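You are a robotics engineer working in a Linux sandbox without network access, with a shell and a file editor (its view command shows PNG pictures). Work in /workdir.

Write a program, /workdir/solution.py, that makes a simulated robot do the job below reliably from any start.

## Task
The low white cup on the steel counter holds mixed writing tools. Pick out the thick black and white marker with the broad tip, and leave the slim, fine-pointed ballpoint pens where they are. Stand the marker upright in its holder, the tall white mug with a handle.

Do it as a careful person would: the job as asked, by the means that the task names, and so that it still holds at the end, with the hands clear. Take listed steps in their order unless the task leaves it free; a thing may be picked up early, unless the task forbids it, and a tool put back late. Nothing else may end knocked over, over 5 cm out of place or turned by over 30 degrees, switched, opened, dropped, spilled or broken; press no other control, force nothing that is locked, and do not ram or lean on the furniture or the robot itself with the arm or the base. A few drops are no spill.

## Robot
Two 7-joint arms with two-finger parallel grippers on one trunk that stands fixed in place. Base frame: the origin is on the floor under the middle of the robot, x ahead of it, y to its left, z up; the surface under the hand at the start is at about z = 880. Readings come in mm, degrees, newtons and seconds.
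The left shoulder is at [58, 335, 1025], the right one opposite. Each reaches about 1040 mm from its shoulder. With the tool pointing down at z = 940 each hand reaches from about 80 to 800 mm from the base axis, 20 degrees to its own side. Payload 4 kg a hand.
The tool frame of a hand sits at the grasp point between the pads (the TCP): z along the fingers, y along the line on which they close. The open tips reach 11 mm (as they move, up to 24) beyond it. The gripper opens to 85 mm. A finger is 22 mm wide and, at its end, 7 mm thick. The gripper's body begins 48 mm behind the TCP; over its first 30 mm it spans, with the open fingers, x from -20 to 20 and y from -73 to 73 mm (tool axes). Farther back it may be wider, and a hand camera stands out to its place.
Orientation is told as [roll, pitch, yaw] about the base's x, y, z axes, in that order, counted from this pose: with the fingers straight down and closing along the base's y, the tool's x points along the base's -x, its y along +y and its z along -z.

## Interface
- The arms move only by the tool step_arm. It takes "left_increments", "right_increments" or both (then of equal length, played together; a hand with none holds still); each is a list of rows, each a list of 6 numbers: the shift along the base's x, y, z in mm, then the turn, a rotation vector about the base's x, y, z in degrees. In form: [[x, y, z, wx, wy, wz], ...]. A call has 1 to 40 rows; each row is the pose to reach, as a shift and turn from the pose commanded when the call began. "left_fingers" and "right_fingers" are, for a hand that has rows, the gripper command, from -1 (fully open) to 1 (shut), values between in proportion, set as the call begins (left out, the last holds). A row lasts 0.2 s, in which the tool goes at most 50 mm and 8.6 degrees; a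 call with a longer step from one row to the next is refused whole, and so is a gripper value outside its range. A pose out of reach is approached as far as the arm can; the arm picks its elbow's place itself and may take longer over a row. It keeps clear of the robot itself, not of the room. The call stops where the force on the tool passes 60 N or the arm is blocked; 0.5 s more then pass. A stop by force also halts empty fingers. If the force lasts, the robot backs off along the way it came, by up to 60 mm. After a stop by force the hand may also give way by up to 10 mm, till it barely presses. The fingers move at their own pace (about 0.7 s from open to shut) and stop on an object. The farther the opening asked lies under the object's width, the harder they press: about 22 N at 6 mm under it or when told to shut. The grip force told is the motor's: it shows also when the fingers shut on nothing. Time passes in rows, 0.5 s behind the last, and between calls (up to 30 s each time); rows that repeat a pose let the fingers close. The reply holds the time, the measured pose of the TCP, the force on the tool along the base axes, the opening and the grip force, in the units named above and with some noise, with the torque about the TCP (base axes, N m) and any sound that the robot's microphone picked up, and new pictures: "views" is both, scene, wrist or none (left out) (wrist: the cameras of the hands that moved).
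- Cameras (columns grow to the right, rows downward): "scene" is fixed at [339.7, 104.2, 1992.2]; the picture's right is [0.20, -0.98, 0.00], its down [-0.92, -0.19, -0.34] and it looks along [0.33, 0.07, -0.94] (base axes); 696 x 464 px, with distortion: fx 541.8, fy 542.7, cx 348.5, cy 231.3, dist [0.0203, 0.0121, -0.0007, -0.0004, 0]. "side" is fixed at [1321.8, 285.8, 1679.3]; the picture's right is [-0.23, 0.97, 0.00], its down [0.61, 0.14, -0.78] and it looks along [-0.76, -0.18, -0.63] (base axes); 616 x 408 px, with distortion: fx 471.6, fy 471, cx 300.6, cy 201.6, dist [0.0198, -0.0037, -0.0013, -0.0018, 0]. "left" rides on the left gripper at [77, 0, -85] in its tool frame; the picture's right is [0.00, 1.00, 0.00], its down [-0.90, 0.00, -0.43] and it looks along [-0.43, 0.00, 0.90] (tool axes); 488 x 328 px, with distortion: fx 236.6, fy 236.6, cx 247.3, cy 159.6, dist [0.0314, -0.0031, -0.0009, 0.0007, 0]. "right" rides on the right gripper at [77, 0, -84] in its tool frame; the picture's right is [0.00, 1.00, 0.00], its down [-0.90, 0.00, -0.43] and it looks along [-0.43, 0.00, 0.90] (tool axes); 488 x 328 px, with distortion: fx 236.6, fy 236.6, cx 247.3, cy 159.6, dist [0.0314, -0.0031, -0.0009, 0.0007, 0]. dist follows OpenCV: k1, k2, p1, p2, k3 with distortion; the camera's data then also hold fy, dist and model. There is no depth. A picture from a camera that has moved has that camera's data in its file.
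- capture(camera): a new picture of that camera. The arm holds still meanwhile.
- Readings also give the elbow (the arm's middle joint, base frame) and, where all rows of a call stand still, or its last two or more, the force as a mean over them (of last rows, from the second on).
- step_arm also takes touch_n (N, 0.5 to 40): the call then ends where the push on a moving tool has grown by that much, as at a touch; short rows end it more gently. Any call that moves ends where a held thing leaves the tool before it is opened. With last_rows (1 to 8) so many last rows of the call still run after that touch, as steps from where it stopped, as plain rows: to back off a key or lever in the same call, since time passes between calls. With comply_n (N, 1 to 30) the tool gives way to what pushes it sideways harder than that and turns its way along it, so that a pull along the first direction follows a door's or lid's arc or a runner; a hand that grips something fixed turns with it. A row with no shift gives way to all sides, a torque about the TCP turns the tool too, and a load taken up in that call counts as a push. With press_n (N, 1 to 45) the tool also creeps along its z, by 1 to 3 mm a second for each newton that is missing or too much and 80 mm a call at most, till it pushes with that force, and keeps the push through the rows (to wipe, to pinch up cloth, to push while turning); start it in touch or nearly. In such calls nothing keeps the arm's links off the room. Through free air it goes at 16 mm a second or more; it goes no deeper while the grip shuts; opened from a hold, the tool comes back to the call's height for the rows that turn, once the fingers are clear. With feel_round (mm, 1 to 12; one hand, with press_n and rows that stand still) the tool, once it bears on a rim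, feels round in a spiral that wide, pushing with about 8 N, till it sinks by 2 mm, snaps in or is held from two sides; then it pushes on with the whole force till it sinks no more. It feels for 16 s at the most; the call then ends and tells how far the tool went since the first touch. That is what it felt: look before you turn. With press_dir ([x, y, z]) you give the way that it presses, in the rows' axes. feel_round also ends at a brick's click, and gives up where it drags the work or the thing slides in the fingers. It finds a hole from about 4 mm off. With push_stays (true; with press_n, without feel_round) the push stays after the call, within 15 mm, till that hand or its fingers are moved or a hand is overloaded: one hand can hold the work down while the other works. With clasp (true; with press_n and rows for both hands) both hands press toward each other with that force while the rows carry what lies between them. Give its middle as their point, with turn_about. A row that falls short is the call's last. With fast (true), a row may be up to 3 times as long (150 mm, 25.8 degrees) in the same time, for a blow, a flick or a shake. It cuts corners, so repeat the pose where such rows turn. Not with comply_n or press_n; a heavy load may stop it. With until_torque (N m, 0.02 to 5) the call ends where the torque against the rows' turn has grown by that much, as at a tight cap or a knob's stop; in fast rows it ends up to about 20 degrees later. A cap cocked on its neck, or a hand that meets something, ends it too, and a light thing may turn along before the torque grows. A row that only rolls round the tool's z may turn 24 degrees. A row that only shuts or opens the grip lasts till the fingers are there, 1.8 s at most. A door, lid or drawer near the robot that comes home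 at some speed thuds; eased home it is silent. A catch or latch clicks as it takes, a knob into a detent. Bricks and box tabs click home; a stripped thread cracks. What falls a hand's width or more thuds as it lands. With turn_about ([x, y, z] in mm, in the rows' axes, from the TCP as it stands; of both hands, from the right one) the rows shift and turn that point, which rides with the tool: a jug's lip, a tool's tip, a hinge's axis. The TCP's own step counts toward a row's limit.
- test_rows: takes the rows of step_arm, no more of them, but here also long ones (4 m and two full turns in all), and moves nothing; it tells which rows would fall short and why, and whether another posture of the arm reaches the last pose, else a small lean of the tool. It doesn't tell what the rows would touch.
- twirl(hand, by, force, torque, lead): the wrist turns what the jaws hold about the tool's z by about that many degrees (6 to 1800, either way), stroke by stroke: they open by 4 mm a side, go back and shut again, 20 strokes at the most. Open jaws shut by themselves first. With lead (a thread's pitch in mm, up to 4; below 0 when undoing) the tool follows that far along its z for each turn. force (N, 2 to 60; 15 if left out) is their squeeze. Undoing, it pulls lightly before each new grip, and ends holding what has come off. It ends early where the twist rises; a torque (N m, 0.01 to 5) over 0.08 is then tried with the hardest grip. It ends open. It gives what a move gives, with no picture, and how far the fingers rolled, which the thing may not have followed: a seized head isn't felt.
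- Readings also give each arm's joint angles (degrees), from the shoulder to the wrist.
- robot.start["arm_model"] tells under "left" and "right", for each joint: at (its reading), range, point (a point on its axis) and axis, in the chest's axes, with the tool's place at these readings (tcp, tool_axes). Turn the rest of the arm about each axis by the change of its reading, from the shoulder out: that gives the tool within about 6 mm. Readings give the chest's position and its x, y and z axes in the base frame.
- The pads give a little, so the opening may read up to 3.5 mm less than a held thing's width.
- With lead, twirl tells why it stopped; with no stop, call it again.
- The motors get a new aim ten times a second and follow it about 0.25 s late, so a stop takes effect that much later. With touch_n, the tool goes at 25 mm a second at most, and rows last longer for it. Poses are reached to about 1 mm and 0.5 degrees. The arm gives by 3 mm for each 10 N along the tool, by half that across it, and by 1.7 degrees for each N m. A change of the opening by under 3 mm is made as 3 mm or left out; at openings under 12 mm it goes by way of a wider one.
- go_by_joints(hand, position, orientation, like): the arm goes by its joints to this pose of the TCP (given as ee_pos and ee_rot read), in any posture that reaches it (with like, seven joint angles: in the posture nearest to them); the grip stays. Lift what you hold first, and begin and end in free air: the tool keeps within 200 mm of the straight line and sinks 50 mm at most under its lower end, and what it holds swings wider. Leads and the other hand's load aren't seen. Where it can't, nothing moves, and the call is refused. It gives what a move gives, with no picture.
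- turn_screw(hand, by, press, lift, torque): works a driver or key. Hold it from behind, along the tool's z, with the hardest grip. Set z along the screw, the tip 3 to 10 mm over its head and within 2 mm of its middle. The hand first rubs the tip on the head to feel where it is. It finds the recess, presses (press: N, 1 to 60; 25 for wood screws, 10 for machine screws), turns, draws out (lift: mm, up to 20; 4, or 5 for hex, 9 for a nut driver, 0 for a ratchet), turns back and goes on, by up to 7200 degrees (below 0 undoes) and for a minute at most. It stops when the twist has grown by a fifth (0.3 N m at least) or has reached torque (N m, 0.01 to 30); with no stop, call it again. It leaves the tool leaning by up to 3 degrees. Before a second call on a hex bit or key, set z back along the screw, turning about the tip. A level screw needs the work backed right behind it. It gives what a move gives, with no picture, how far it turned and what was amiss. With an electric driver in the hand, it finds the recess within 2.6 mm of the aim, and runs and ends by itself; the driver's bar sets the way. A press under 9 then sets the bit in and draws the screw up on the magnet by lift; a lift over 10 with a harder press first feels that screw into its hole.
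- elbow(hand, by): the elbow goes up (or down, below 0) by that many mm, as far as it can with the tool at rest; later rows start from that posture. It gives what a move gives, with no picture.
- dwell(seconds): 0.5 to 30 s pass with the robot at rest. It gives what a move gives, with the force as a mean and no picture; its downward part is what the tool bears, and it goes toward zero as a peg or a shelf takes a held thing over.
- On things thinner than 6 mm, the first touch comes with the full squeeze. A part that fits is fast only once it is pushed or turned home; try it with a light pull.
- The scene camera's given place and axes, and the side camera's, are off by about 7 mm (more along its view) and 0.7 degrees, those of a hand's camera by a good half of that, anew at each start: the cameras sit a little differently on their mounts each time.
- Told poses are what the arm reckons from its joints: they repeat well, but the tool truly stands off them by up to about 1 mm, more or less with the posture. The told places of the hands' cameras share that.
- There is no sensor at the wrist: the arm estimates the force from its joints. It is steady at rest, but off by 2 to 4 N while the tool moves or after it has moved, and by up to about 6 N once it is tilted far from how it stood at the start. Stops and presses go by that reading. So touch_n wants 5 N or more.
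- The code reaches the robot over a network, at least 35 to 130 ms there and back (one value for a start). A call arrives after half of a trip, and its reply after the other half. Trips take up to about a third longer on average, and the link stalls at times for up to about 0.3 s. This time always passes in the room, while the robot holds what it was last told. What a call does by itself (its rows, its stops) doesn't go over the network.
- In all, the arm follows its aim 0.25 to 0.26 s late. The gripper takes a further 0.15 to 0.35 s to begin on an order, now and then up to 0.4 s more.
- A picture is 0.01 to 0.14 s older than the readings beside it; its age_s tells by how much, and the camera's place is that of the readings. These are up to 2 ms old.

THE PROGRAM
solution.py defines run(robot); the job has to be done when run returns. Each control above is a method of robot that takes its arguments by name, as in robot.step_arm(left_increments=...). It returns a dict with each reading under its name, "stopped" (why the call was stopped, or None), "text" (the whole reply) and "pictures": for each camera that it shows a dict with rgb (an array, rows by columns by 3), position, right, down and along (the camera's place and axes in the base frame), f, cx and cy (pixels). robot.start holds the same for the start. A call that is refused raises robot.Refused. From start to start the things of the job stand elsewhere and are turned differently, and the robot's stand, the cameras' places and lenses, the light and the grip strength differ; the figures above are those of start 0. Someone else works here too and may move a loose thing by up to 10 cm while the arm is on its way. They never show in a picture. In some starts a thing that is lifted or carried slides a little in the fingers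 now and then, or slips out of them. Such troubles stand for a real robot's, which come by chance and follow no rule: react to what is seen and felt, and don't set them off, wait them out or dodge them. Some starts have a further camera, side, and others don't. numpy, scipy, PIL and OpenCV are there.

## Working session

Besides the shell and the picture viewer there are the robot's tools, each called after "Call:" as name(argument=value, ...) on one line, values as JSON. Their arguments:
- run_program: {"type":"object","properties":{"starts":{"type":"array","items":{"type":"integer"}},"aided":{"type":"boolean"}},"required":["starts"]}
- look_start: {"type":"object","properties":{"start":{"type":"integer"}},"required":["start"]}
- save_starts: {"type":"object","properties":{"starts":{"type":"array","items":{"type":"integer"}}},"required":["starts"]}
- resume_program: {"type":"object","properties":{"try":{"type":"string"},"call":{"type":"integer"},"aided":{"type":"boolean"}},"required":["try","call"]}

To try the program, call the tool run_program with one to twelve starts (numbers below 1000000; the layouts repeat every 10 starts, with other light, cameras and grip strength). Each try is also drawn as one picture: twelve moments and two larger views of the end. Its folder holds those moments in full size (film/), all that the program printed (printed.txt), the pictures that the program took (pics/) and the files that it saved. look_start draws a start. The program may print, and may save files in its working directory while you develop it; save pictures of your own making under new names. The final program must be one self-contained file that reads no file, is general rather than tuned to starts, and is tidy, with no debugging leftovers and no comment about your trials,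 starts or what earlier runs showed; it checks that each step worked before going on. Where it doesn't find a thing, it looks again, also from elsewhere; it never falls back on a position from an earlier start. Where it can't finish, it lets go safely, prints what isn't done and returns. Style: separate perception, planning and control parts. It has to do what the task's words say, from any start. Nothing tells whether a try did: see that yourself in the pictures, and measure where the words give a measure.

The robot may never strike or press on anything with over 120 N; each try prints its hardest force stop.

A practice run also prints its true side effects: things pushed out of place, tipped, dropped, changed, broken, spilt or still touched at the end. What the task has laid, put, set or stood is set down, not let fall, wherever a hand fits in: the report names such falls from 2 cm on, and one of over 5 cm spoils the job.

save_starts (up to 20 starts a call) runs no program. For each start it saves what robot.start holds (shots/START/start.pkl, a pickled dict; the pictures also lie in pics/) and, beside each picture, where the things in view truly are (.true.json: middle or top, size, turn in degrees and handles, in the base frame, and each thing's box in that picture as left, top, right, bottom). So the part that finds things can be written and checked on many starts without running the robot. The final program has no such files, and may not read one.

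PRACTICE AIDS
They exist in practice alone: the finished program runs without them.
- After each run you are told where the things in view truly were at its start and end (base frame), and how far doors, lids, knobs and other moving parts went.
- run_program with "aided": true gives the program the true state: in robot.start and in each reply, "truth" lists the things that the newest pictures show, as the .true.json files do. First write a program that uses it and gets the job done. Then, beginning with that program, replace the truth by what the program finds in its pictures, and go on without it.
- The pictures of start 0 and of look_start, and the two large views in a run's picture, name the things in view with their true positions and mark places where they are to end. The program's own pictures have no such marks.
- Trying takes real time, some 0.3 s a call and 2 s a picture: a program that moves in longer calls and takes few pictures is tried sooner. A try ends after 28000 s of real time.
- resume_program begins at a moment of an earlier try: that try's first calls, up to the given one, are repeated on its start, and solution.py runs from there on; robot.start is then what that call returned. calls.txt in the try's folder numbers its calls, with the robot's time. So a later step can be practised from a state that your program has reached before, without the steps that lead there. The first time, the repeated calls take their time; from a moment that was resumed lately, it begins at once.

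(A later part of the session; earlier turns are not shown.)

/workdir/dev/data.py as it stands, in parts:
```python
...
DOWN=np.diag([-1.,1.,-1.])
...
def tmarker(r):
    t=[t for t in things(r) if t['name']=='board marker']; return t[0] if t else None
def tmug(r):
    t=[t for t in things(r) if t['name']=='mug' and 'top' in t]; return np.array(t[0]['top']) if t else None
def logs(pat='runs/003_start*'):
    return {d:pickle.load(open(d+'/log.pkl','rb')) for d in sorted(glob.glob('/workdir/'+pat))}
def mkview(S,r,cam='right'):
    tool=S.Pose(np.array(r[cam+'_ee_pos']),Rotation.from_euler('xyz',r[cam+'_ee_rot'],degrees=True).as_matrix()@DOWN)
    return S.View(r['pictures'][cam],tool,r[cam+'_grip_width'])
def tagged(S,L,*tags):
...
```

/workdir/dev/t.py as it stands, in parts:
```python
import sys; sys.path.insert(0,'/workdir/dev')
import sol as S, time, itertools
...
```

Call:
run_program(starts=[4], aided=true)

```text
start 4: the program ran to its end; ended at 101 s after 48 calls; force stops 0; side effects: none; picture: runs/005_start4/film.png
truly, at the start (base frame, mm): board marker middle [797.0, 134.0, 938.0], turned -103.0 degrees; mug top [674.0, -248.0, 886.0], turned 96.0 degrees; dish cloth middle [489.0, -300.0, 898.0], its own corners [[386.0, -255.0, 881.0], [458.0, -299.0, 881.0], [529.0, -291.0, 881.0], [501.0, -210.0, 881.0]], 27% lying open; calculator seven key middle [596.0, -43.0, 899.0], slid to -0.0 (shut 0.0, open 2.0); mug middle [672.0, -230.0, 936.0], turned 96.0 degrees; calculator four key middle [619.0, -48.0, 899.0], slid to -0.0 (shut 0.0, open 2.0); calculator eight key middle [601.0, -19.0, 899.0], slid to -0.0 (shut 0.0, open 2.0); calculator one key middle [642.0, -53.0, 899.0], slid to -0.0 (shut 0.0, open 2.0);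 calculator five key middle [624.0, -24.0, 899.0], slid to -0.0 (shut 0.0, open 2.0); calculator nine key middle [606.0, 4.0, 899.0], slid to -0.0 (shut 0.0, open 2.0); calculator middle [615.0, -10.0, 890.0], turned 78.0 degrees; calculator two key middle [647.0, -29.0, 899.0], slid to -0.0 (shut 0.0, open 2.0); calculator clear key middle [665.0, -58.0, 899.0], slid to -0.0 (shut 0.0, open 2.0); calculator six key middle [629.0, -1.0, 899.0], slid to -0.0 (shut 0.0, open 2.0); calculator times key middle [611.0, 28.0, 899.0], slid to -0.0 (shut 0.0, open 2.0); calculator zero key middle [670.0, -34.0, 899.0], slid to -0.0 (shut 0.0, open 2.0)
truly, at the end (base frame, mm): board marker middle [690.0, -245.0, 953.0], turned 5.0 degrees; mug top [674.0, -248.0, 886.0], turned 97.0 degrees; mug middle [672.0, -230.0, 936.0], turned 97.0 degrees; dish cloth middle [489.0, -300.0, 898.0], its own corners [[386.0, -255.0, 881.0], [458.0, -299.0, 881.0], [529.0, -291.0, 881.0], [501.0, -210.0, 881.0]], 27% lying open; tissue box middle [385.0, 568.0, 924.0], turned -86.0 degrees; ballpoint pen middle [515.0, 453.0, 885.0], turned 2.0 degrees; dish cloth middle [403.0, -478.0, 897.0], its own corners [[413.0, -377.0, 891.0], [433.0, -494.0, 881.0], [363.0, -589.0, 881.0], [343.0, -377.0, 881.0]], 34% lying open; calculator one key middle [642.0, -53.0, 899.0], slid to -0.0 (shut 0.0, open 2.0); calculator four key middle [619.0, -48.0, 899.0], slid to -0.0 (shut 0.0, open 2.0); calculator clear key middle [665.0, -58.0, 899.0], slid to -0.0 (shut 0.0, open 2.0); calculator seven key middle [596.0, -43.0, 899.0], slid to -0.0 (shut 0.0, open 2.0); order book cover middle [555.0, 565.0, 889.0], turned to -0.0 degrees (shut 0.0, open 170.0); order book middle [555.0, 565.0,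 884.0], turned -85.0 degrees; calculator two key middle [647.0, -29.0, 899.0], slid to -0.0 (shut 0.0, open 2.0); calculator five key middle [624.0, -24.0, 899.0], slid to -0.0 (shut 0.0, open 2.0); calculator zero key middle [670.0, -34.0, 899.0], slid to -0.0 (shut 0.0, open 2.0)
truly, parts that move: calculator seven key slides from 0 (shut) to 2 (open) mm: -0 at the start, -0 to -0 on the way, -0 at the end; calculator four key slides from 0 (shut) to 2 (open) mm: -0 at the start, -0 to -0 on the way, -0 at the end; calculator eight key slides from 0 (shut) to 2 (open) mm: -0 at the start, -0 to -0 on the way, -0 at the end; calculator one key slides from 0 (shut) to 2 (open) mm: -0 at the start, -0 to -0 on the way, -0 at the end; calculator five key slides from 0 (shut) to 2 (open) mm: -0 at the start, -0 to -0 on the way, -0 at the end; calculator nine key slides from 0 (shut) to 2 (open) mm: -0 at the start, -0 to -0 on the way, -0 at the end; calculator two key slides from 0 (shut) to 2 (open) mm: -0 at the start, -0 to -0 on the way, -0 at the end; calculator clear key slides from 0 (shut) to 2 (open) mm: -0 at the start, -0 to -0 on the way, -0 at the end
Done: the marker stands in the mug.
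```

```bash
cd /workdir; cat runs/005_start4/notes.txt
```

```text
[15] grasp Grasp(slant=40, roll=np.float64(37.5), side=1, depth=0, from_end=24.0) Marker([798.5 133.1 941.9], yaw -104.5 el 28.9) Vessel([799.9 160.1 940.6])
[18] refined Marker([799.6 133.4 937.5], yaw -104.0 el 27.6) [0.86 0.82 0.84]
[22] refined Marker([799.5 133.3 937.7], yaw -104.1 el 27.7) [0.89 0.81 0.86 0.79]
[26] shut view
[29] lifted view
[33] mug Vessel([ 674.9 -247.9  993.3])
[36] in Vessel([ 674.9 -247.2  991.5]) 0.56 None
[37] down [ 672.9  -247.45 1000.95] [ 673.1 -247.4 1002.8] stopped in row 21 (right hand): the force on the tool changed by as much as was asked; the commanded pose now 
[44] end Marker([ 690.6 -245.   959.9], yaw 3.2 el 74.7) 0.73
```

```bash
cd /workdir/dev; cat > rep.py <<'E'
"""python rep.py 006 : one line per run from the logs"""
import sys; sys.path.insert(0,'/workdir/dev')
from data import *
import os,re
for d in sorted(glob.glob(f'/workdir/runs/{sys.argv[1]}_start*'),key=lambda d:int(d.split('start')[1])):
    if not os.path.exists(d+'/log.pkl'): print(d,'no log'); continue
    L=pickle.load(open(d+'/log.pkl','rb')); o=[os.path.basename(d),len(L),f"{L[-1]['clock']:.0f}s"]
    hold=[];mugs=[];mks=[]
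    for i,r in enumerate(L):
        t=tmarker(r); m=tmug(r)
        if m is not None and (not mugs or np.linalg.norm(m-mugs[-1][1])>3): mugs.append((i,m[:2].tolist() and m))
        if t: mks.append(t)
        if t and 11<r['right_grip_width']<25 and 'right' in r.get('pictures',{}):
            R=Rotation.from_euler('xyz',r['right_ee_rot'],degrees=True).as_matrix()@DOWN
            hold.append((i,(np.array(t['centre'])-r['right_ee_pos'])@R))
    if hold: o+=['drift',[(i,(h-hold[0][1]).round().astype(int).tolist()) for i,h in hold if np.linalg.norm(h-hold[0][1])>3]]
    if len(mugs)>1: o+=['MUG MOVED',[(i,m[:2].tolist()) for i,m in mugs]]
    if mks and mugs: o+=['end',(np.array(mks[-1]['centre'])-mugs[-1][1]).astype(int).tolist(),'tilt',mks[-1]['tilt']]
    w=[r['right_grip_width'] for r in L if r['right_grip_force']>5]
    if w: o+=['w',min(w),max(w),'F',max(r['right_grip_force'] for r in L)]
    N=open(d+'/notes.txt').read(); o+=[re.findall(r'roll=\D*\d*\(([-\d.]+)',N),'touch' if re.search(r'down .*stopped',N) else 'NO TOUCH']
    P=open(d+'/printed.txt').read().strip().replace('\n',' | '); o+=['ok' if P.startswith('Done') else P[:400]]
    print(*o)
E
```

```text
(no output)
```

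Call:
run_program(starts=[100,101,102,103,104,105,106,107,108,109], aided=true)

```text
start 100: the program ran to its end; ended at 86 s after 65 calls; force stops 0; side effects: none; picture: runs/006_start100/film.png
truly, at the start (base frame, mm): board marker middle [797.0, 84.0, 938.0], turned -103.0 degrees; tissue box middle [395.0, 655.0, 924.0], turned -87.0 degrees; tissue box middle [385.0, 518.0, 924.0], turned -86.0 degrees; order book cover middle [555.0, 515.0, 889.0], turned to -0.0 degrees (shut 0.0, open 170.0); order book middle [555.0, 515.0, 884.0], turned -85.0 degrees; dish cloth middle [489.0, -350.0, 898.0], its own corners [[386.0, -305.0, 881.0], [458.0, -349.0, 881.0], [529.0, -341.0, 881.0], [501.0, -260.0, 881.0]], 27% lying open; ballpoint pen middle [515.0, 403.0, 885.0], turned 2.0 degrees; payment notice middle [320.0, 795.0, 929.0], turned -88.0 degrees; rice cooker lid catch middle [634.0, 898.0, 1110.0], slid to -0.0 (shut 0.0, open 2.0); mug middle [647.0, -341.0, 936.0], turned 88.0 degrees; dish cloth middle [403.0, -528.0, 897.0], its own corners [[413.0, -427.0, 891.0], [433.0, -544.0, 881.0], [363.0, -639.0, 881.0], [343.0, -427.0, 881.0]], 34% lying open; steel basin middle [700.0, 720.0, 910.0], turned -90.0 degrees; calculator seven key middle [596.0, -93.0, 899.0], slid to -0.0 (shut 0.0, open 2.0); rice cooker lever middle [637.0, 890.0, 990.0], slid to -0.0 (shut 0.0, open 18.0); calculator four key middle [619.0, -98.0, 899.0], slid to -0.0 (shut 0.0, open 2.0); calculator eight key middle [601.0, -69.0, 899.0], slid to -0.0 (shut 0.0, open 2.0)
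truly, at the end (base frame, mm): board marker middle [797.0, 84.0, 938.0], turned -103.0 degrees; calculator plus key middle [657.0, -32.0, 899.0], slid to -0.0 (shut 0.0, open 2.0); calculator three key middle [652.0, -56.0, 899.0], slid to -0.0 (shut 0.0, open 2.0); calculator minus key middle [634.0, -27.0, 899.0], slid to -0.0 (shut 0.0, open 2.0); calculator six key middle [629.0, -51.0, 899.0], slid to -0.0 (shut 0.0, open 2.0); calculator equals key middle [680.0, -37.0, 899.0], slid to -0.0 (shut 0.0, open 2.0); calculator divide key middle [675.0, -61.0, 899.0], slid to -0.0 (shut 0.0, open 2.0); calculator two key middle [647.0, -79.0, 899.0], slid to -0.0 (shut 0.0, open 2.0); calculator five key middle [624.0, -74.0, 899.0], slid to -0.0 (shut 0.0, open 2.0); calculator times key middle [611.0, -22.0, 899.0], slid to -0.0 (shut 0.0, open 2.0); calculator nine key middle [606.0, -46.0, 899.0], slid to -0.0 (shut 0.0, open 2.0); calculator zero key middle [670.0, -84.0, 899.0], slid to -0.0 (shut 0.0, open 2.0); calculator eight key middle [601.0, -69.0, 899.0], slid to -0.0 (shut 0.0, open 2.0); calculator one key middle [642.0, -103.0, 899.0], slid to -0.0 (shut 0.0, open 2.0); calculator four key middle [619.0, -98.0, 899.0], slid to -0.0 (shut 0.0, open 2.0); calculator clear key middle [665.0, -108.0, 899.0], slid to -0.0 (shut 0.0, open 2.0)
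truly, parts that move: order book cover turns from 0 (shut) to 170 (open) degrees: -0 at the start, -0 to -0 on the way, -0 at the end; rice cooker lid catch slides from 0 (shut) to 2 (open) mm: -0 at the start, -0 to -0 on the way, -0 at the end; calculator seven key slides from 0 (shut) to 2 (open) mm: -0 at the start, -0 to -0 on the way, -0 at the end; rice cooker lever slides from 0 (shut) to 18 (open) mm: -0 at the start, -0 to -0 on the way, -0 at the end; calculator four key slides from 0 (shut) to 2 (open) mm: -0 at the start, -0 to -0 on the way, -0 at the end; calculator eight key slides from 0 (shut) to 2 (open) mm: -0 at the start, -0 to -0 on the way, -0 at the end; calculator one key slides from 0 (shut) to 2 (open) mm: -0 at the start, -0 to -0 on the way, -0 at the end; calculator clear key slides from 0 (shut) to 2 (open) mm: -0 at the start, -0 to -0 on the way, -0 at the end
Trying again: the right hand didn't get to its place: out of reach.
Trying again: the right hand didn't get to its place: out of reach.
Trying again: the right hand didn't get to its place: out of reach.
Trying again: the right hand didn't get to its place: out of reach.
Trying again: the right hand didn't get to its place: out of reach.
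Not done: the marker isn't standing in the mug, because the tries are used up.

start 101: the program ran to its end; ended at 18 s after 11 calls; force stops 0; side effects: none; picture: runs/006_start101/film.png
truly, at the start (base frame, mm): board marker middle [797.0, 184.0, 938.0], turned -103.0 degrees; mug top [700.0, -205.0, 886.0], turned 179.0 degrees; dish cloth middle [489.0, -250.0, 898.0], its own corners [[386.0, -205.0, 881.0], [458.0, -249.0, 881.0], [529.0, -241.0, 881.0], [501.0, -160.0, 881.0]], 27% lying open; calculator times key middle [611.0, 78.0, 899.0], slid to -0.0 (shut 0.0, open 2.0); calculator nine key middle [606.0, 54.0, 899.0], slid to -0.0 (shut 0.0, open 2.0); calculator eight key middle [601.0, 31.0, 899.0], slid to -0.0 (shut 0.0, open 2.0); ballpoint pen middle [579.0, 289.0, 885.0], turned -32.0 degrees; calculator minus key middle [634.0, 73.0, 899.0], slid to -0.0 (shut 0.0, open 2.0); calculator seven key middle [596.0, 7.0, 899.0], slid to -0.0 (shut 0.0, open 2.0); calculator middle [615.0, 40.0, 890.0], turned 78.0 degrees; calculator six key middle [629.0, 49.0, 899.0], slid to -0.0 (shut 0.0, open 2.0); calculator five key middle [624.0, 26.0, 899.0], slid to -0.0 (shut 0.0, open 2.0); calculator plus key middle [657.0, 68.0, 899.0], slid to -0.0 (shut 0.0, open 2.0); calculator four key middle [619.0, 2.0, 899.0], slid to -0.0 (shut 0.0, open 2.0); calculator three key middle [652.0, 44.0, 899.0], slid to -0.0 (shut 0.0, open 2.0); calculator two key middle [647.0, 21.0, 899.0], slid to -0.0 (shut 0.0, open 2.0)
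truly, at the end (base frame, mm): board marker middle [797.0, 184.0, 938.0], turned -103.0 degrees; mug top [700.0, -205.0, 886.0], turned 179.0 degrees; ballpoint pen middle [515.0, 503.0, 885.0], turned 2.0 degrees; mug middle [681.0, -205.0, 936.0], turned 179.0 degrees; tissue box middle [385.0, 618.0, 924.0], turned -86.0 degrees; dish cloth middle [489.0, -250.0, 898.0], its own corners [[386.0, -205.0, 881.0], [458.0, -249.0, 881.0], [529.0, -241.0, 881.0], [501.0, -160.0, 881.0]], 27% lying open; mobile phone middle [635.0, 390.0, 886.0], turned 18.0 degrees; ballpoint pen middle [579.0, 289.0, 885.0], turned -32.0 degrees; order book cover middle [555.0, 615.0, 889.0], turned to -0.0 degrees (shut 0.0, open 170.0); order book middle [555.0, 615.0, 884.0], turned -85.0 degrees; calculator four key middle [619.0, 2.0, 899.0], slid to -0.0 (shut 0.0, open 2.0); calculator seven key middle [596.0, 7.0, 899.0], slid to -0.0 (shut 0.0, open 2.0); calculator one key middle [642.0, -3.0, 899.0], slid to -0.0 (shut 0.0, open 2.0); calculator clear key middle [665.0, -8.0, 899.0], slid to -0.0 (shut 0.0, open 2.0); calculator five key middle [624.0, 26.0, 899.0], slid to -0.0 (shut 0.0, open 2.0); calculator eight key middle [601.0, 31.0, 899.0], slid to -0.0 (shut 0.0, open 2.0)
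truly, parts that move: calculator times key slides from 0 (shut) to 2 (open) mm: -0 at the start, -0 to -0 on the way, -0 at the end; calculator nine key slides from 0 (shut) to 2 (open) mm: -0 at the start, -0 to -0 on the way, -0 at the end; calculator eight key slides from 0 (shut) to 2 (open) mm: -0 at the start, -0 to -0 on the way, -0 at the end; calculator minus key slides from 0 (shut) to 2 (open) mm: -0 at the start, -0 to -0 on the way, -0 at the end; calculator seven key slides from 0 (shut) to 2 (open) mm: -0 at the start, -0 to -0 on the way, -0 at the end; calculator six key slides from 0 (shut) to 2 (open) mm: -0 at the start, -0 to -0 on the way, -0 at the end; calculator five key slides from 0 (shut) to 2 (open) mm: -0 at the start, -0 to -0 on the way, -0 at the end; calculator plus key slides from 0 (shut) to 2 (open) mm: -0 at the start, -0 to -0 on the way, -0 at the end
Done: the marker stands in the mug.

start 102: the program ran to its end; ended at 95 s after 48 calls; force stops 0; side effects: none; picture: runs/006_start102/film.png
truly, at the start (base frame, mm): board marker middle [797.0, 134.0, 938.0], turned -103.0 degrees; mug top [704.0, -212.0, 886.0], turned -144.0 degrees; tissue box middle [385.0, 568.0, 924.0], turned -86.0 degrees; dish cloth middle [489.0, -300.0, 898.0], its own corners [[386.0, -255.0, 881.0], [458.0, -299.0, 881.0], [529.0, -291.0, 881.0], [501.0, -210.0, 881.0]], 27% lying open; tissue box middle [395.0, 705.0, 924.0], turned -87.0 degrees; calculator seven key middle [596.0, -43.0, 899.0], slid to -0.0 (shut 0.0, open 2.0); ballpoint pen middle [515.0, 453.0, 885.0], turned 2.0 degrees; calculator four key middle [619.0, -48.0, 899.0], slid to -0.0 (shut 0.0, open 2.0); order book cover middle [555.0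, 565.0, 889.0], turned to -0.0 degrees (shut 0.0, open 170.0); mug middle [689.0, -223.0, 936.0], turned -144.0 degrees; calculator eight key middle [601.0, -19.0, 899.0], slid to -0.0 (shut 0.0, open 2.0); dish cloth middle [403.0, -478.0, 897.0], its own corners [[413.0, -377.0, 891.0], [433.0, -494.0, 881.0], [363.0, -589.0, 881.0], [343.0, -377.0, 881.0]], 34% lying open; order book middle [555.0, 565.0, 884.0], turned -85.0 degrees; calculator one key middle [642.0, -53.0, 899.0], slid to -0.0 (shut 0.0, open 2.0); calculator five key middle [624.0, -24.0, 899.0], slid to -0.0 (shut 0.0, open 2.0); calculator nine key middle [606.0, 4.0, 899.0], slid to -0.0 (shut 0.0, open 2.0)
truly, at the end (base frame, mm): board marker middle [721.0, -209.0, 953.0], turned 8.0 degrees; mug top [704.0, -212.0, 886.0], turned -144.0 degrees; mug middle [689.0, -223.0, 936.0], turned -144.0 degrees; tissue box middle [385.0, 568.0, 924.0], turned -86.0 degrees; dish cloth middle [489.0, -300.0, 898.0], its own corners [[386.0, -255.0, 881.0], [458.0, -299.0, 881.0], [529.0, -291.0, 881.0], [501.0, -210.0, 881.0]], 27% lying open; tissue box middle [395.0, 705.0, 924.0], turned -87.0 degrees; calculator clear key middle [665.0, -58.0, 899.0], slid to -0.0 (shut 0.0, open 2.0); calculator one key middle [642.0, -53.0, 899.0], slid to -0.0 (shut 0.0, open 2.0); calculator four key middle [619.0, -48.0, 899.0], slid to -0.0 (shut 0.0, open 2.0); calculator seven key middle [596.0, -43.0, 899.0], slid to -0.0 (shut 0.0, open 2.0); ballpoint pen middle [515.0, 453.0, 885.0], turned 2.0 degrees; calculator zero key middle [670.0, -34.0, 899.0], slid to -0.0 (shut 0.0, open 2.0); calculator two key middle [647.0, -29.0, 899.0], slid to -0.0 (shut 0.0, open 2.0); order book cover middle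 [555.0, 565.0, 889.0], turned to -0.0 degrees (shut 0.0, open 170.0); calculator five key middle [624.0, -24.0, 899.0], slid to -0.0 (shut 0.0, open 2.0); calculator eight key middle [601.0, -19.0, 899.0], slid to -0.0 (shut 0.0, open 2.0)
truly, parts that move: calculator seven key slides from 0 (shut) to 2 (open) mm: -0 at the start, -0 to -0 on the way, -0 at the end; calculator four key slides from 0 (shut) to 2 (open) mm: -0 at the start, -0 to -0 on the way, -0 at the end; order book cover turns from 0 (shut) to 170 (open) degrees: -0 at the start, -0 to -0 on the way, -0 at the end; calculator eight key slides from 0 (shut) to 2 (open) mm: -0 at the start, -0 to -0 on the way, -0 at the end; calculator one key slides from 0 (shut) to 2 (open) mm: -0 at the start, -0 to -0 on the way, -0 at the end; calculator five key slides from 0 (shut) to 2 (open) mm: -0 at the start, -0 to -0 on the way, -0 at the end; calculator nine key slides from 0 (shut) to 2 (open) mm: -0 at the start, -0 to -0 on the way, -0 at the end; calculator clear key slides from 0 (shut) to 2 (open) mm: -0 at the start, -0 to -0 on the way, -0 at the end
Done: the marker stands in the mug.

start 103: the program ran to its end; ended at 93 s after 45 calls; force stops 0; side effects: none; picture: runs/006_start103/film.png
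truly, at the start (base frame, mm): board marker middle [847.0, 84.0, 938.0], turned -103.0 degrees; mug top [745.0, -259.0, 886.0], turned -10.0 degrees; ballpoint pen middle [629.0, 189.0, 885.0], turned -32.0 degrees; dish cloth middle [539.0, -350.0, 898.0], its own corners [[436.0, -305.0, 881.0], [508.0, -349.0, 881.0], [579.0, -341.0, 881.0], [551.0, -260.0, 881.0]], 27% lying open; calculator times key middle [661.0, -22.0, 899.0], slid to -0.0 (shut 0.0, open 2.0); calculator nine key middle [656.0, -46.0, 899.0], slid to -0.0 (shut 0.0, open 2.0); calculator eight key middle [651.0, -69.0, 899.0], slid to -0.0 (shut 0.0, open 2.0); calculator minus key middle [684.0, -27.0, 899.0], slid to -0.0 (shut 0.0, open 2.0); ballpoint pen middle [565.0, 403.0, 885.0], turned 2.0 degrees; calculator seven key middle [646.0, -93.0, 899.0], slid to -0.0 (shut 0.0, open 2.0); calculator middle [665.0, -60.0, 890.0], turned 78.0 degrees; calculator six key middle [679.0, -51.0, 899.0], slid to -0.0 (shut 0.0, open 2.0)
truly, at the end (base frame, mm): board marker middle [761.0, -262.0, 953.0], turned -9.0 degrees; mug top [745.0, -259.0, 886.0], turned -10.0 degrees; mug middle [763.0, -262.0, 936.0], turned -10.0 degrees; dish cloth middle [539.0, -350.0, 898.0], its own corners [[436.0, -305.0, 881.0], [508.0, -349.0, 881.0], [579.0, -341.0, 881.0], [551.0, -260.0, 881.0]], 27% lying open; tissue box middle [435.0, 518.0, 924.0], turned -86.0 degrees; calculator one key middle [692.0, -103.0, 899.0], slid to -0.0 (shut 0.0, open 2.0); calculator clear key middle [715.0, -108.0, 899.0], slid to -0.0 (shut 0.0, open 2.0); calculator four key middle [669.0, -98.0, 899.0], slid to -0.0 (shut 0.0, open 2.0); calculator seven key middle [646.0, -93.0, 899.0], slid to -0.0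 (shut 0.0, open 2.0); calculator two key middle [697.0, -79.0, 899.0], slid to -0.0 (shut 0.0, open 2.0); calculator zero key middle [720.0, -84.0, 899.0], slid to -0.0 (shut 0.0, open 2.0); calculator five key middle [674.0, -74.0, 899.0], slid to -0.0 (shut 0.0, open 2.0); calculator eight key middle [651.0, -69.0, 899.0], slid to -0.0 (shut 0.0, open 2.0); tissue box middle [445.0, 655.0, 924.0], turned -87.0 degrees; calculator three key middle [702.0, -56.0, 899.0], slid to -0.0 (shut 0.0, open 2.0); calculator divide key middle [725.0, -61.0, 899.0], slid to -0.0 (shut 0.0, open 2.0)
truly, parts that move: calculator times key slides from 0 (shut) to 2 (open) mm: -0 at the start, -0 to -0 on the way, -0 at the end; calculator nine key slides from 0 (shut) to 2 (open) mm: -0 at the start, -0 to -0 on the way, -0 at the end; calculator eight key slides from 0 (shut) to 2 (open) mm: -0 at the start, -0 to -0 on the way, -0 at the end; calculator minus key slides from 0 (shut) to 2 (open) mm: -0 at the start, -0 to -0 on the way, -0 at the end; calculator seven key slides from 0 (shut) to 2 (open) mm: -0 at the start, -0 to -0 on the way, -0 at the end; calculator six key slides from 0 (shut) to 2 (open) mm: -0 at the start, -0 to -0 on the way, -0 at the end; order book cover turns from 0 (shut) to 170 (open) degrees: -0 at the start, -0 to -0 on the way, -0 at the end; calculator four key slides from 0 (shut) to 2 (open) mm: -0 at the start, -0 to -0 on the way, -0 at the end
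Done: the marker stands in the mug.

start 104: the program ran to its end; ended at 96 s after 48 calls; force stops 0; side effects: none; picture: runs/006_start104/film.png
truly, at the start (base frame, mm): board marker middle [797.0, 134.0, 938.0], turned -103.0 degrees; mug top [674.0, -248.0, 886.0], turned 96.0 degrees; dish cloth middle [489.0, -300.0, 898.0], its own corners [[386.0, -255.0, 881.0], [458.0, -299.0, 881.0], [529.0, -291.0, 881.0], [501.0, -210.0, 881.0]], 27% lying open; calculator seven key middle [596.0, -43.0, 899.0], slid to -0.0 (shut 0.0, open 2.0); mug middle [672.0, -230.0, 936.0], turned 96.0 degrees; calculator four key middle [619.0, -48.0, 899.0], slid to -0.0 (shut 0.0, open 2.0); calculator eight key middle [601.0, -19.0, 899.0], slid to -0.0 (shut 0.0, open 2.0); calculator one key middle [642.0, -53.0, 899.0], slid to -0.0 (shut 0.0, open 2.0); calculator five key middle [624.0, -24.0, 899.0], slid to -0.0 (shut 0.0, open 2.0); calculator nine key middle [606.0, 4.0, 899.0], slid to -0.0 (shut 0.0, open 2.0); calculator middle [615.0, -10.0, 890.0], turned 78.0 degrees; calculator two key middle [647.0, -29.0, 899.0], slid to -0.0 (shut 0.0, open 2.0); calculator clear key middle [665.0, -58.0, 899.0], slid to -0.0 (shut 0.0, open 2.0); dish cloth middle [403.0, -478.0, 897.0], its own corners [[413.0, -377.0, 891.0], [433.0, -494.0, 881.0], [363.0, -589.0, 881.0], [343.0, -377.0, 881.0]], 34% lying open; calculator six key middle [629.0, -1.0, 899.0], slid to -0.0 (shut 0.0, open 2.0); calculator times key middle [611.0, 28.0, 899.0], slid to -0.0 (shut 0.0, open 2.0)
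truly, at the end (base frame, mm): board marker middle [691.0, -245.0, 953.0], turned 11.0 degrees; mug top [674.0, -248.0, 886.0], turned 97.0 degrees; mug middle [672.0, -230.0, 936.0], turned 97.0 degrees; dish cloth middle [489.0, -300.0, 898.0], its own corners [[386.0, -255.0, 881.0], [458.0, -299.0, 881.0], [529.0, -291.0, 881.0], [501.0, -210.0, 881.0]], 27% lying open; tissue box middle [385.0, 568.0, 924.0], turned -86.0 degrees; ballpoint pen middle [515.0, 453.0, 885.0], turned 2.0 degrees; dish cloth middle [403.0, -478.0, 897.0], its own corners [[413.0, -377.0, 891.0], [433.0, -494.0, 881.0], [363.0, -589.0, 881.0], [343.0, -377.0, 881.0]], 34% lying open; calculator one key middle [642.0, -53.0, 899.0], slid to -0.0 (shut 0.0, open 2.0); calculator four key middle [619.0, -48.0, 899.0], slid to -0.0 (shut 0.0, open 2.0); calculator clear key middle [665.0, -58.0, 899.0], slid to -0.0 (shut 0.0, open 2.0); order book cover middle [555.0, 565.0, 889.0], turned to -0.0 degrees (shut 0.0, open 170.0); calculator seven key middle [596.0, -43.0, 899.0], slid to -0.0 (shut 0.0, open 2.0); order book middle [555.0, 565.0, 884.0], turned -85.0 degrees; tissue box middle [395.0, 705.0, 924.0], turned -87.0 degrees; calculator two key middle [647.0, -29.0, 899.0], slid to -0.0 (shut 0.0, open 2.0); calculator five key middle [624.0, -24.0, 899.0], slid to -0.0 (shut 0.0, open 2.0)
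truly, parts that move: calculator seven key slides from 0 (shut) to 2 (open) mm: -0 at the start, -0 to -0 on the way, -0 at the end; calculator four key slides from 0 (shut) to 2 (open) mm: -0 at the start, -0 to -0 on the way, -0 at the end; calculator eight key slides from 0 (shut) to 2 (open) mm: -0 at the start, -0 to -0 on the way, -0 at the end; calculator one key slides from 0 (shut) to 2 (open) mm: -0 at the start, -0 to -0 on the way, -0 at the end; calculator five key slides from 0 (shut) to 2 (open) mm: -0 at the start, -0 to -0 on the way, -0 at the end; calculator nine key slides from 0 (shut) to 2 (open) mm: -0 at the start, -0 to -0 on the way, -0 at the end; calculator two key slides from 0 (shut) to 2 (open) mm: -0 at the start, -0 to -0 on the way, -0 at the end; calculator clear key slides from 0 (shut) to 2 (open) mm: -0 at the start, -0 to -0 on the way, -0 at the end
Done: the marker stands in the mug.

start 105: the program ran to its end; ended at 97 s after 48 calls; force stops 0; side effects: none; picture: runs/006_start105/film.png
truly, at the start (base frame, mm): board marker middle [797.0, 184.0, 938.0], turned -103.0 degrees; mug top [715.0, -268.0, 886.0], turned -165.0 degrees; dish cloth middle [489.0, -250.0, 898.0], its own corners [[386.0, -205.0, 881.0], [458.0, -249.0, 881.0], [529.0, -241.0, 881.0], [501.0, -160.0, 881.0]], 27% lying open; tissue box middle [385.0, 618.0, 924.0], turned -86.0 degrees; dish cloth middle [403.0, -428.0, 897.0], its own corners [[413.0, -326.0, 891.0], [434.0, -444.0, 881.0], [363.0, -539.0, 881.0], [343.0, -327.0, 881.0]], 34% lying open; tissue box middle [395.0, 755.0, 924.0], turned -87.0 degrees; ballpoint pen middle [515.0, 504.0, 885.0], turned 2.0 degrees; mug middle [697.0, -273.0,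 936.0], turned -165.0 degrees; order book cover middle [555.0, 615.0, 889.0], turned to -0.0 degrees (shut 0.0, open 170.0); order book middle [555.0, 615.0, 884.0], turned -85.0 degrees; calculator seven key middle [596.0, 7.0, 899.0], slid to -0.0 (shut 0.0, open 2.0); calculator four key middle [619.0, 2.0, 899.0], slid to -0.0 (shut 0.0, open 2.0); calculator eight key middle [601.0, 31.0, 899.0], slid to -0.0 (shut 0.0, open 2.0); calculator one key middle [642.0, -2.0, 899.0], slid to -0.0 (shut 0.0, open 2.0); calculator five key middle [624.0, 26.0, 899.0], slid to -0.0 (shut 0.0, open 2.0); calculator clear key middle [665.0, -7.0, 899.0], slid to -0.0 (shut 0.0, open 2.0)
truly, at the end (base frame, mm): board marker middle [732.0, -272.0, 953.0], turned -12.0 degrees; mug top [715.0, -268.0, 886.0], turned -165.0 degrees; mug middle [697.0, -273.0, 936.0], turned -165.0 degrees; dish cloth middle [489.0, -250.0, 898.0], its own corners [[386.0, -205.0, 881.0], [458.0, -249.0, 881.0], [529.0, -241.0, 881.0], [501.0, -160.0, 881.0]], 27% lying open; tissue box middle [385.0, 618.0, 924.0], turned -86.0 degrees; dish cloth middle [403.0, -428.0, 897.0], its own corners [[413.0, -326.0, 891.0], [434.0, -444.0, 881.0], [363.0, -539.0, 881.0], [343.0, -327.0, 881.0]], 34% lying open; tissue box middle [395.0, 755.0, 924.0], turned -87.0 degrees; ballpoint pen middle [515.0, 504.0, 885.0], turned 2.0 degrees; order book cover middle [555.0, 615.0, 889.0], turned to -0.0 degrees (shut 0.0, open 170.0); order book middle [555.0, 615.0, 884.0], turned -85.0 degrees; calculator clear key middle [665.0, -7.0, 899.0], slid to -0.0 (shut 0.0, open 2.0); calculator one key middle [642.0, -2.0, 899.0], slid to -0.0 (shut 0.0, open 2.0); calculator four key middle [619.0,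 2.0, 899.0], slid to -0.0 (shut 0.0, open 2.0); calculator seven key middle [596.0, 7.0, 899.0], slid to -0.0 (shut 0.0, open 2.0); top counter drawer middle [757.0, -299.0, 744.0], slid to 0.0 (shut 0.0, open 460.0); calculator zero key middle [670.0, 16.0, 899.0], slid to -0.0 (shut 0.0, open 2.0)
truly, parts that move: order book cover turns from 0 (shut) to 170 (open) degrees: -0 at the start, -0 to -0 on the way, -0 at the end; calculator seven key slides from 0 (shut) to 2 (open) mm: -0 at the start, -0 to -0 on the way, -0 at the end; calculator four key slides from 0 (shut) to 2 (open) mm: -0 at the start, -0 to -0 on the way, -0 at the end; calculator eight key slides from 0 (shut) to 2 (open) mm: -0 at the start, -0 to -0 on the way, -0 at the end; calculator one key slides from 0 (shut) to 2 (open) mm: -0 at the start, -0 to -0 on the way, -0 at the end; calculator five key slides from 0 (shut) to 2 (open) mm: -0 at the start, -0 to -0 on the way, -0 at the end; calculator clear key slides from 0 (shut) to 2 (open) mm: -0 at the start, -0 to -0 on the way, -0 at the end; calculator two key slides from 0 (shut) to 2 (open) mm: -0 at the start, -0 to -0 on the way, -0 at the end
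Done: the marker stands in the mug.

start 106: the program ran to its end; ended at 106 s after 52 calls; force stops 0; side effects: none; picture: runs/006_start106/film.png
truly, at the start (base frame, mm): board marker middle [797.0, 184.0, 938.0], turned -103.0 degrees; mug top [731.0, -96.0, 886.0], turned -13.0 degrees; dish cloth middle [489.0, -250.0, 898.0], its own corners [[386.0, -205.0, 881.0], [458.0, -249.0, 881.0], [529.0, -241.0, 881.0], [501.0, -160.0, 881.0]], 27% lying open; calculator seven key middle [596.0, 7.0, 899.0], slid to -0.0 (shut 0.0, open 2.0); calculator eight key middle [601.0, 31.0, 899.0], slid to -0.0 (shut 0.0, open 2.0); calculator four key middle [619.0, 2.0, 899.0], slid to -0.0 (shut 0.0, open 2.0); calculator times key middle [611.0, 78.0, 899.0], slid to -0.0 (shut 0.0, open 2.0); calculator nine key middle [606.0, 54.0, 899.0], slid to -0.0 (shut 0.0, open 2.0); ballpoint pen middle [579.0, 289.0, 885.0], turned -32.0 degrees; calculator five key middle [624.0, 26.0, 899.0], slid to -0.0 (shut 0.0, open 2.0); calculator one key middle [642.0, -3.0, 899.0], slid to -0.0 (shut 0.0, open 2.0); calculator middle [615.0, 40.0, 890.0], turned 78.0 degrees; calculator six key middle [629.0, 49.0, 899.0], slid to -0.0 (shut 0.0, open 2.0); calculator minus key middle [634.0, 73.0, 899.0], slid to -0.0 (shut 0.0, open 2.0); calculator two key middle [647.0, 21.0, 899.0], slid to -0.0 (shut 0.0, open 2.0); calculator clear key middle [665.0, -8.0, 899.0], slid to -0.0 (shut 0.0, open 2.0)
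truly, at the end (base frame, mm): board marker middle [748.0, -93.0, 953.0], turned 12.0 degrees; mug top [731.0, -96.0, 886.0], turned -13.0 degrees; mug middle [749.0, -100.0, 936.0], turned -13.0 degrees; calculator clear key middle [665.0, -8.0, 899.0], slid to -0.0 (shut 0.0, open 2.0); calculator one key middle [642.0, -3.0, 899.0], slid to -0.0 (shut 0.0, open 2.0); calculator four key middle [619.0, 2.0, 899.0], slid to -0.0 (shut 0.0, open 2.0); dish cloth middle [489.0, -250.0, 898.0], its own corners [[386.0, -205.0, 881.0], [458.0, -249.0, 881.0], [529.0, -241.0, 881.0], [501.0, -160.0, 881.0]], 27% lying open; calculator zero key middle [670.0, 16.0, 899.0], slid to -0.0 (shut 0.0, open 2.0); calculator seven key middle [596.0, 7.0, 899.0], slid to -0.0 (shut 0.0, open 2.0); calculator two key middle [647.0, 21.0, 899.0], slid to -0.0 (shut 0.0, open 2.0); calculator five key middle [624.0, 26.0, 899.0], slid to -0.0 (shut 0.0, open 2.0); calculator eight key middle [601.0, 31.0, 899.0], slid to -0.0 (shut 0.0, open 2.0); calculator divide key middle [675.0, 39.0, 899.0], slid to -0.0 (shut 0.0, open 2.0); calculator three key middle [652.0, 44.0, 899.0], slid to -0.0 (shut 0.0, open 2.0); calculator six key middle [629.0, 49.0, 899.0], slid to -0.0 (shut 0.0, open 2.0); calculator middle [615.0, 40.0, 890.0], turned 78.0 degrees
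truly, parts that move: calculator seven key slides from 0 (shut) to 2 (open) mm: -0 at the start, -0 to -0 on the way, -0 at the end; calculator eight key slides from 0 (shut) to 2 (open) mm: -0 at the start, -0 to -0 on the way, -0 at the end; calculator four key slides from 0 (shut) to 2 (open) mm: -0 at the start, -0 to -0 on the way, -0 at the end; calculator times key slides from 0 (shut) to 2 (open) mm: -0 at the start, -0 to -0 on the way, -0 at the end; calculator nine key slides from 0 (shut) to 2 (open) mm: -0 at the start, -0 to -0 on the way, -0 at the end; calculator five key slides from 0 (shut) to 2 (open) mm: -0 at the start, -0 to -0 on the way, -0 at the end; calculator one key slides from 0 (shut) to 2 (open) mm: -0 at the start, -0 to -0 on the way, -0 at the end; calculator six key slides from 0 (shut) to 2 (open) mm: -0 at the start, -0 to -0 on the way, -0 at the end
Done: the marker stands in the mug.

start 107: the program ran to its end; ended at 205 s after 108 calls; force stops 0; side effects: none; picture: runs/006_start107/film.png
truly, at the start (base frame, mm): board marker middle [797.0, 134.0, 938.0], turned -103.0 degrees; mug top [746.0, -360.0, 886.0], turned -132.0 degrees; dish cloth middle [489.0, -300.0, 898.0], its own corners [[386.0, -255.0, 881.0], [458.0, -299.0, 881.0], [529.0, -291.0, 881.0], [501.0, -210.0, 881.0]], 27% lying open; dish cloth middle [403.0, -478.0, 897.0], its own corners [[413.0, -376.0, 891.0], [434.0, -494.0, 881.0], [363.0, -589.0, 881.0], [343.0, -377.0, 881.0]], 34% lying open; ballpoint pen middle [579.0, 239.0, 885.0], turned -32.0 degrees; calculator times key middle [611.0, 28.0, 899.0], slid to -0.0 (shut 0.0, open 2.0); calculator nine key middle [606.0, 4.0, 899.0], slid to -0.0 (shut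 0.0, open 2.0); calculator eight key middle [601.0, -19.0, 899.0], slid to -0.0 (shut 0.0, open 2.0); calculator seven key middle [596.0, -43.0, 899.0], slid to -0.0 (shut 0.0, open 2.0); calculator minus key middle [634.0, 23.0, 899.0], slid to -0.0 (shut 0.0, open 2.0); calculator middle [615.0, -10.0, 890.0], turned 78.0 degrees; calculator six key middle [629.0, -1.0, 899.0], slid to -0.0 (shut 0.0, open 2.0); calculator four key middle [619.0, -48.0, 899.0], slid to -0.0 (shut 0.0, open 2.0); calculator five key middle [624.0, -24.0, 899.0], slid to -0.0 (shut 0.0, open 2.0); calculator one key middle [642.0, -52.0, 899.0], slid to -0.0 (shut 0.0, open 2.0); calculator plus key middle [657.0, 18.0, 899.0], slid to -0.0 (shut 0.0, open 2.0)
truly, at the end (base frame, mm): board marker middle [763.0, -361.0, 953.0], turned -7.0 degrees; mug top [746.0, -360.0, 886.0], turned -132.0 degrees; mug middle [734.0, -374.0, 936.0], turned -132.0 degrees; tissue box middle [385.0, 568.0, 924.0], turned -86.0 degrees; dish cloth middle [489.0, -300.0, 898.0], its own corners [[386.0, -255.0, 881.0], [458.0, -299.0, 881.0], [529.0, -291.0, 881.0], [501.0, -210.0, 881.0]], 27% lying open; ballpoint pen middle [515.0, 454.0, 885.0], turned 2.0 degrees; dish cloth middle [403.0, -478.0, 897.0], its own corners [[413.0, -376.0, 891.0], [434.0, -494.0, 881.0], [363.0, -589.0, 881.0], [343.0, -377.0, 881.0]], 34% lying open; order book cover middle [555.0, 565.0, 889.0], turned to -0.0 degrees (shut 0.0, open 170.0); order book middle [555.0, 565.0, 884.0], turned -85.0 degrees; tissue box middle [395.0, 705.0, 924.0], turned -87.0 degrees; top counter drawer middle [757.0, -349.0, 744.0], slid to 0.0 (shut 0.0, open 460.0); mobile phone middle [635.0, 340.0, 886.0], turned 18.0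 degrees; ballpoint pen middle [579.0, 239.0, 885.0], turned -32.0 degrees; calculator clear key middle [665.0, -57.0, 899.0], slid to -0.0 (shut 0.0, open 2.0); calculator one key middle [642.0, -52.0, 899.0], slid to -0.0 (shut 0.0, open 2.0); calculator four key middle [619.0, -48.0, 899.0], slid to -0.0 (shut 0.0, open 2.0)
truly, parts that move: calculator times key slides from 0 (shut) to 2 (open) mm: -0 at the start, -0 to -0 on the way, -0 at the end; calculator nine key slides from 0 (shut) to 2 (open) mm: -0 at the start, -0 to -0 on the way, -0 at the end; calculator eight key slides from 0 (shut) to 2 (open) mm: -0 at the start, -0 to -0 on the way, -0 at the end; calculator seven key slides from 0 (shut) to 2 (open) mm: -0 at the start, -0 to -0 on the way, -0 at the end; calculator minus key slides from 0 (shut) to 2 (open) mm: -0 at the start, -0 to -0 on the way, -0 at the end; calculator six key slides from 0 (shut) to 2 (open) mm: -0 at the start, -0 to -0 on the way, -0 at the end; calculator four key slides from 0 (shut) to 2 (open) mm: -0 at the start, -0 to -0 on the way, -0 at the end; calculator five key slides from 0 (shut) to 2 (open) mm: -0 at the start, -0 to -0 on the way, -0 at the end
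Trying again: the marker has moved.
Trying again: the marker has moved.
Trying again: the marker has moved.
Done: the marker stands in the mug.

start 108: the program ran to its end; ended at 98 s after 48 calls; force stops 0; side effects: none; picture: runs/006_start108/film.png
truly, at the start (base frame, mm): board marker middle [797.0, 184.0, 938.0], turned -103.0 degrees; mug top [660.0, -243.0, 886.0], turned 18.0 degrees; dish cloth middle [489.0, -250.0, 898.0], its own corners [[386.0, -205.0, 881.0], [458.0, -249.0, 881.0], [529.0, -241.0, 881.0], [501.0, -160.0, 881.0]], 27% lying open; ballpoint pen middle [579.0, 289.0, 885.0], turned -32.0 degrees; calculator times key middle [611.0, 78.0, 899.0], slid to -0.0 (shut 0.0, open 2.0); calculator nine key middle [606.0, 54.0, 899.0], slid to -0.0 (shut 0.0, open 2.0); calculator eight key middle [601.0, 31.0, 899.0], slid to -0.0 (shut 0.0, open 2.0); calculator minus key middle [634.0, 73.0, 899.0], slid to -0.0 (shut 0.0, open 2.0); mug middle [678.0, -238.0, 936.0], turned 18.0 degrees; calculator six key middle [629.0, 49.0, 899.0], slid to -0.0 (shut 0.0, open 2.0); calculator seven key middle [596.0, 7.0, 899.0], slid to -0.0 (shut 0.0, open 2.0); calculator middle [615.0, 40.0, 890.0], turned 78.0 degrees; dish cloth middle [403.0, -428.0, 897.0], its own corners [[413.0, -327.0, 891.0], [433.0, -444.0, 881.0], [363.0, -539.0, 881.0], [343.0, -327.0, 881.0]], 34% lying open; calculator five key middle [624.0, 26.0, 899.0], slid to -0.0 (shut 0.0, open 2.0); calculator plus key middle [657.0, 68.0, 899.0], slid to -0.0 (shut 0.0, open 2.0); calculator four key middle [619.0, 2.0, 899.0], slid to -0.0 (shut 0.0, open 2.0)
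truly, at the end (base frame, mm): board marker middle [677.0, -242.0, 953.0], turned 4.0 degrees; mug top [660.0, -243.0, 886.0], turned 18.0 degrees; mug middle [678.0, -238.0, 936.0], turned 18.0 degrees; dish cloth middle [489.0, -250.0, 898.0], its own corners [[386.0, -205.0, 881.0], [458.0, -249.0, 881.0], [529.0, -241.0, 881.0], [501.0, -160.0, 881.0]], 27% lying open; ballpoint pen middle [515.0, 503.0, 885.0], turned 2.0 degrees; dish cloth middle [403.0, -428.0, 897.0], its own corners [[413.0, -327.0, 891.0], [433.0, -444.0, 881.0], [363.0, -539.0, 881.0], [343.0, -327.0, 881.0]], 34% lying open; mobile phone middle [635.0, 390.0, 886.0], turned 18.0 degrees; ballpoint pen middle [579.0, 289.0, 885.0], turned -32.0 degrees; order book cover middle [555.0, 615.0, 889.0], turned to -0.0 degrees (shut 0.0, open 170.0); order book middle [555.0, 615.0, 884.0], turned -85.0 degrees; calculator one key middle [642.0, -3.0, 899.0], slid to -0.0 (shut 0.0, open 2.0); calculator four key middle [619.0, 2.0, 899.0], slid to -0.0 (shut 0.0, open 2.0); calculator clear key middle [665.0, -8.0, 899.0], slid to -0.0 (shut 0.0, open 2.0); calculator seven key middle [596.0, 7.0, 899.0], slid to -0.0 (shut 0.0, open 2.0); calculator two key middle [647.0, 21.0, 899.0], slid to -0.0 (shut 0.0, open 2.0); calculator five key middle [624.0, 26.0, 899.0], slid to -0.0 (shut 0.0, open 2.0)
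truly, parts that move: calculator times key slides from 0 (shut) to 2 (open) mm: -0 at the start, -0 to -0 on the way, -0 at the end; calculator nine key slides from 0 (shut) to 2 (open) mm: -0 at the start, -0 to -0 on the way, -0 at the end; calculator eight key slides from 0 (shut) to 2 (open) mm: -0 at the start, -0 to -0 on the way, -0 at the end; calculator minus key slides from 0 (shut) to 2 (open) mm: -0 at the start, -0 to -0 on the way, -0 at the end; calculator six key slides from 0 (shut) to 2 (open) mm: -0 at the start, -0 to -0 on the way, -0 at the end; calculator seven key slides from 0 (shut) to 2 (open) mm: -0 at the start, -0 to -0 on the way, -0 at the end; calculator five key slides from 0 (shut) to 2 (open) mm: -0 at the start, -0 to -0 on the way, -0 at the end; calculator plus key slides from 0 (shut) to 2 (open) mm: -0 at the start, -0 to -0 on the way, -0 at the end
Done: the marker stands in the mug.

start 109: the program ran to its end; ended at 94 s after 48 calls; force stops 0; side effects: none; picture: runs/006_start109/film.png
truly, at the start (base frame, mm): board marker middle [847.0, 134.0, 938.0], turned -103.0 degrees; mug top [782.0, -328.0, 886.0], turned -6.0 degrees; dish cloth middle [539.0, -300.0, 898.0], its own corners [[436.0, -255.0, 881.0], [508.0, -299.0, 881.0], [579.0, -291.0, 881.0], [551.0, -210.0, 881.0]], 27% lying open; tissue box middle [435.0, 568.0, 924.0], turned -86.0 degrees; tissue box middle [445.0, 705.0, 924.0], turned -87.0 degrees; dish cloth middle [453.0, -478.0, 897.0], its own corners [[463.0, -377.0, 891.0], [483.0, -494.0, 881.0], [413.0, -589.0, 881.0], [393.0, -377.0, 881.0]], 34% lying open; calculator seven key middle [646.0, -43.0, 899.0], slid to -0.0 (shut 0.0, open 2.0); calculator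 four key middle [669.0, -48.0, 899.0], slid to -0.0 (shut 0.0, open 2.0); calculator eight key middle [651.0, -19.0, 899.0], slid to -0.0 (shut 0.0, open 2.0); calculator five key middle [674.0, -24.0, 899.0], slid to -0.0 (shut 0.0, open 2.0); calculator one key middle [692.0, -53.0, 899.0], slid to -0.0 (shut 0.0, open 2.0); calculator nine key middle [656.0, 4.0, 899.0], slid to -0.0 (shut 0.0, open 2.0); calculator middle [665.0, -10.0, 890.0], turned 78.0 degrees; ballpoint pen middle [565.0, 453.0, 885.0], turned 2.0 degrees; calculator two key middle [697.0, -29.0, 899.0], slid to -0.0 (shut 0.0, open 2.0); calculator six key middle [679.0, -1.0, 899.0], slid to -0.0 (shut 0.0, open 2.0)
truly, at the end (base frame, mm): board marker middle [797.0, -329.0, 953.0], turned 0.0 degrees; mug top [782.0, -328.0, 886.0], turned -6.0 degrees; mug middle [800.0, -330.0, 936.0], turned -6.0 degrees; dish cloth middle [539.0, -300.0, 898.0], its own corners [[436.0, -255.0, 881.0], [508.0, -299.0, 881.0], [579.0, -291.0, 881.0], [551.0, -210.0, 881.0]], 27% lying open; tissue box middle [435.0, 568.0, 924.0], turned -86.0 degrees; dish cloth middle [453.0, -478.0, 897.0], its own corners [[463.0, -377.0, 891.0], [483.0, -494.0, 881.0], [413.0, -589.0, 881.0], [393.0, -377.0, 881.0]], 34% lying open; tissue box middle [445.0, 705.0, 924.0], turned -87.0 degrees; calculator clear key middle [715.0, -58.0, 899.0], slid to -0.0 (shut 0.0, open 2.0); calculator one key middle [692.0, -53.0, 899.0], slid to -0.0 (shut 0.0, open 2.0); calculator four key middle [669.0, -48.0, 899.0], slid to -0.0 (shut 0.0, open 2.0); ballpoint pen middle [565.0, 453.0, 885.0], turned 2.0 degrees; top counter drawer middle [807.0, -349.0, 744.0], slid to 0.0 (shut 0.0, open 460.0); calculator seven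 key middle [646.0, -43.0, 899.0], slid to -0.0 (shut 0.0, open 2.0); calculator zero key middle [720.0, -34.0, 899.0], slid to -0.0 (shut 0.0, open 2.0); order book cover middle [605.0, 565.0, 889.0], turned to -0.0 degrees (shut 0.0, open 170.0); calculator two key middle [697.0, -29.0, 899.0], slid to -0.0 (shut 0.0, open 2.0)
truly, parts that move: calculator seven key slides from 0 (shut) to 2 (open) mm: -0 at the start, -0 to -0 on the way, -0 at the end; calculator four key slides from 0 (shut) to 2 (open) mm: -0 at the start, -0 to -0 on the way, -0 at the end; calculator eight key slides from 0 (shut) to 2 (open) mm: -0 at the start, -0 to -0 on the way, -0 at the end; calculator five key slides from 0 (shut) to 2 (open) mm: -0 at the start, -0 to -0 on the way, -0 at the end; calculator one key slides from 0 (shut) to 2 (open) mm: -0 at the start, -0 to -0 on the way, -0 at the end; calculator nine key slides from 0 (shut) to 2 (open) mm: -0 at the start, -0 to -0 on the way, -0 at the end; calculator two key slides from 0 (shut) to 2 (open) mm: -0 at the start, -0 to -0 on the way, -0 at the end; calculator six key slides from 0 (shut) to 2 (open) mm: -0 at the start, -0 to -0 on the way, -0 at the end
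Done: the marker stands in the mug.
```

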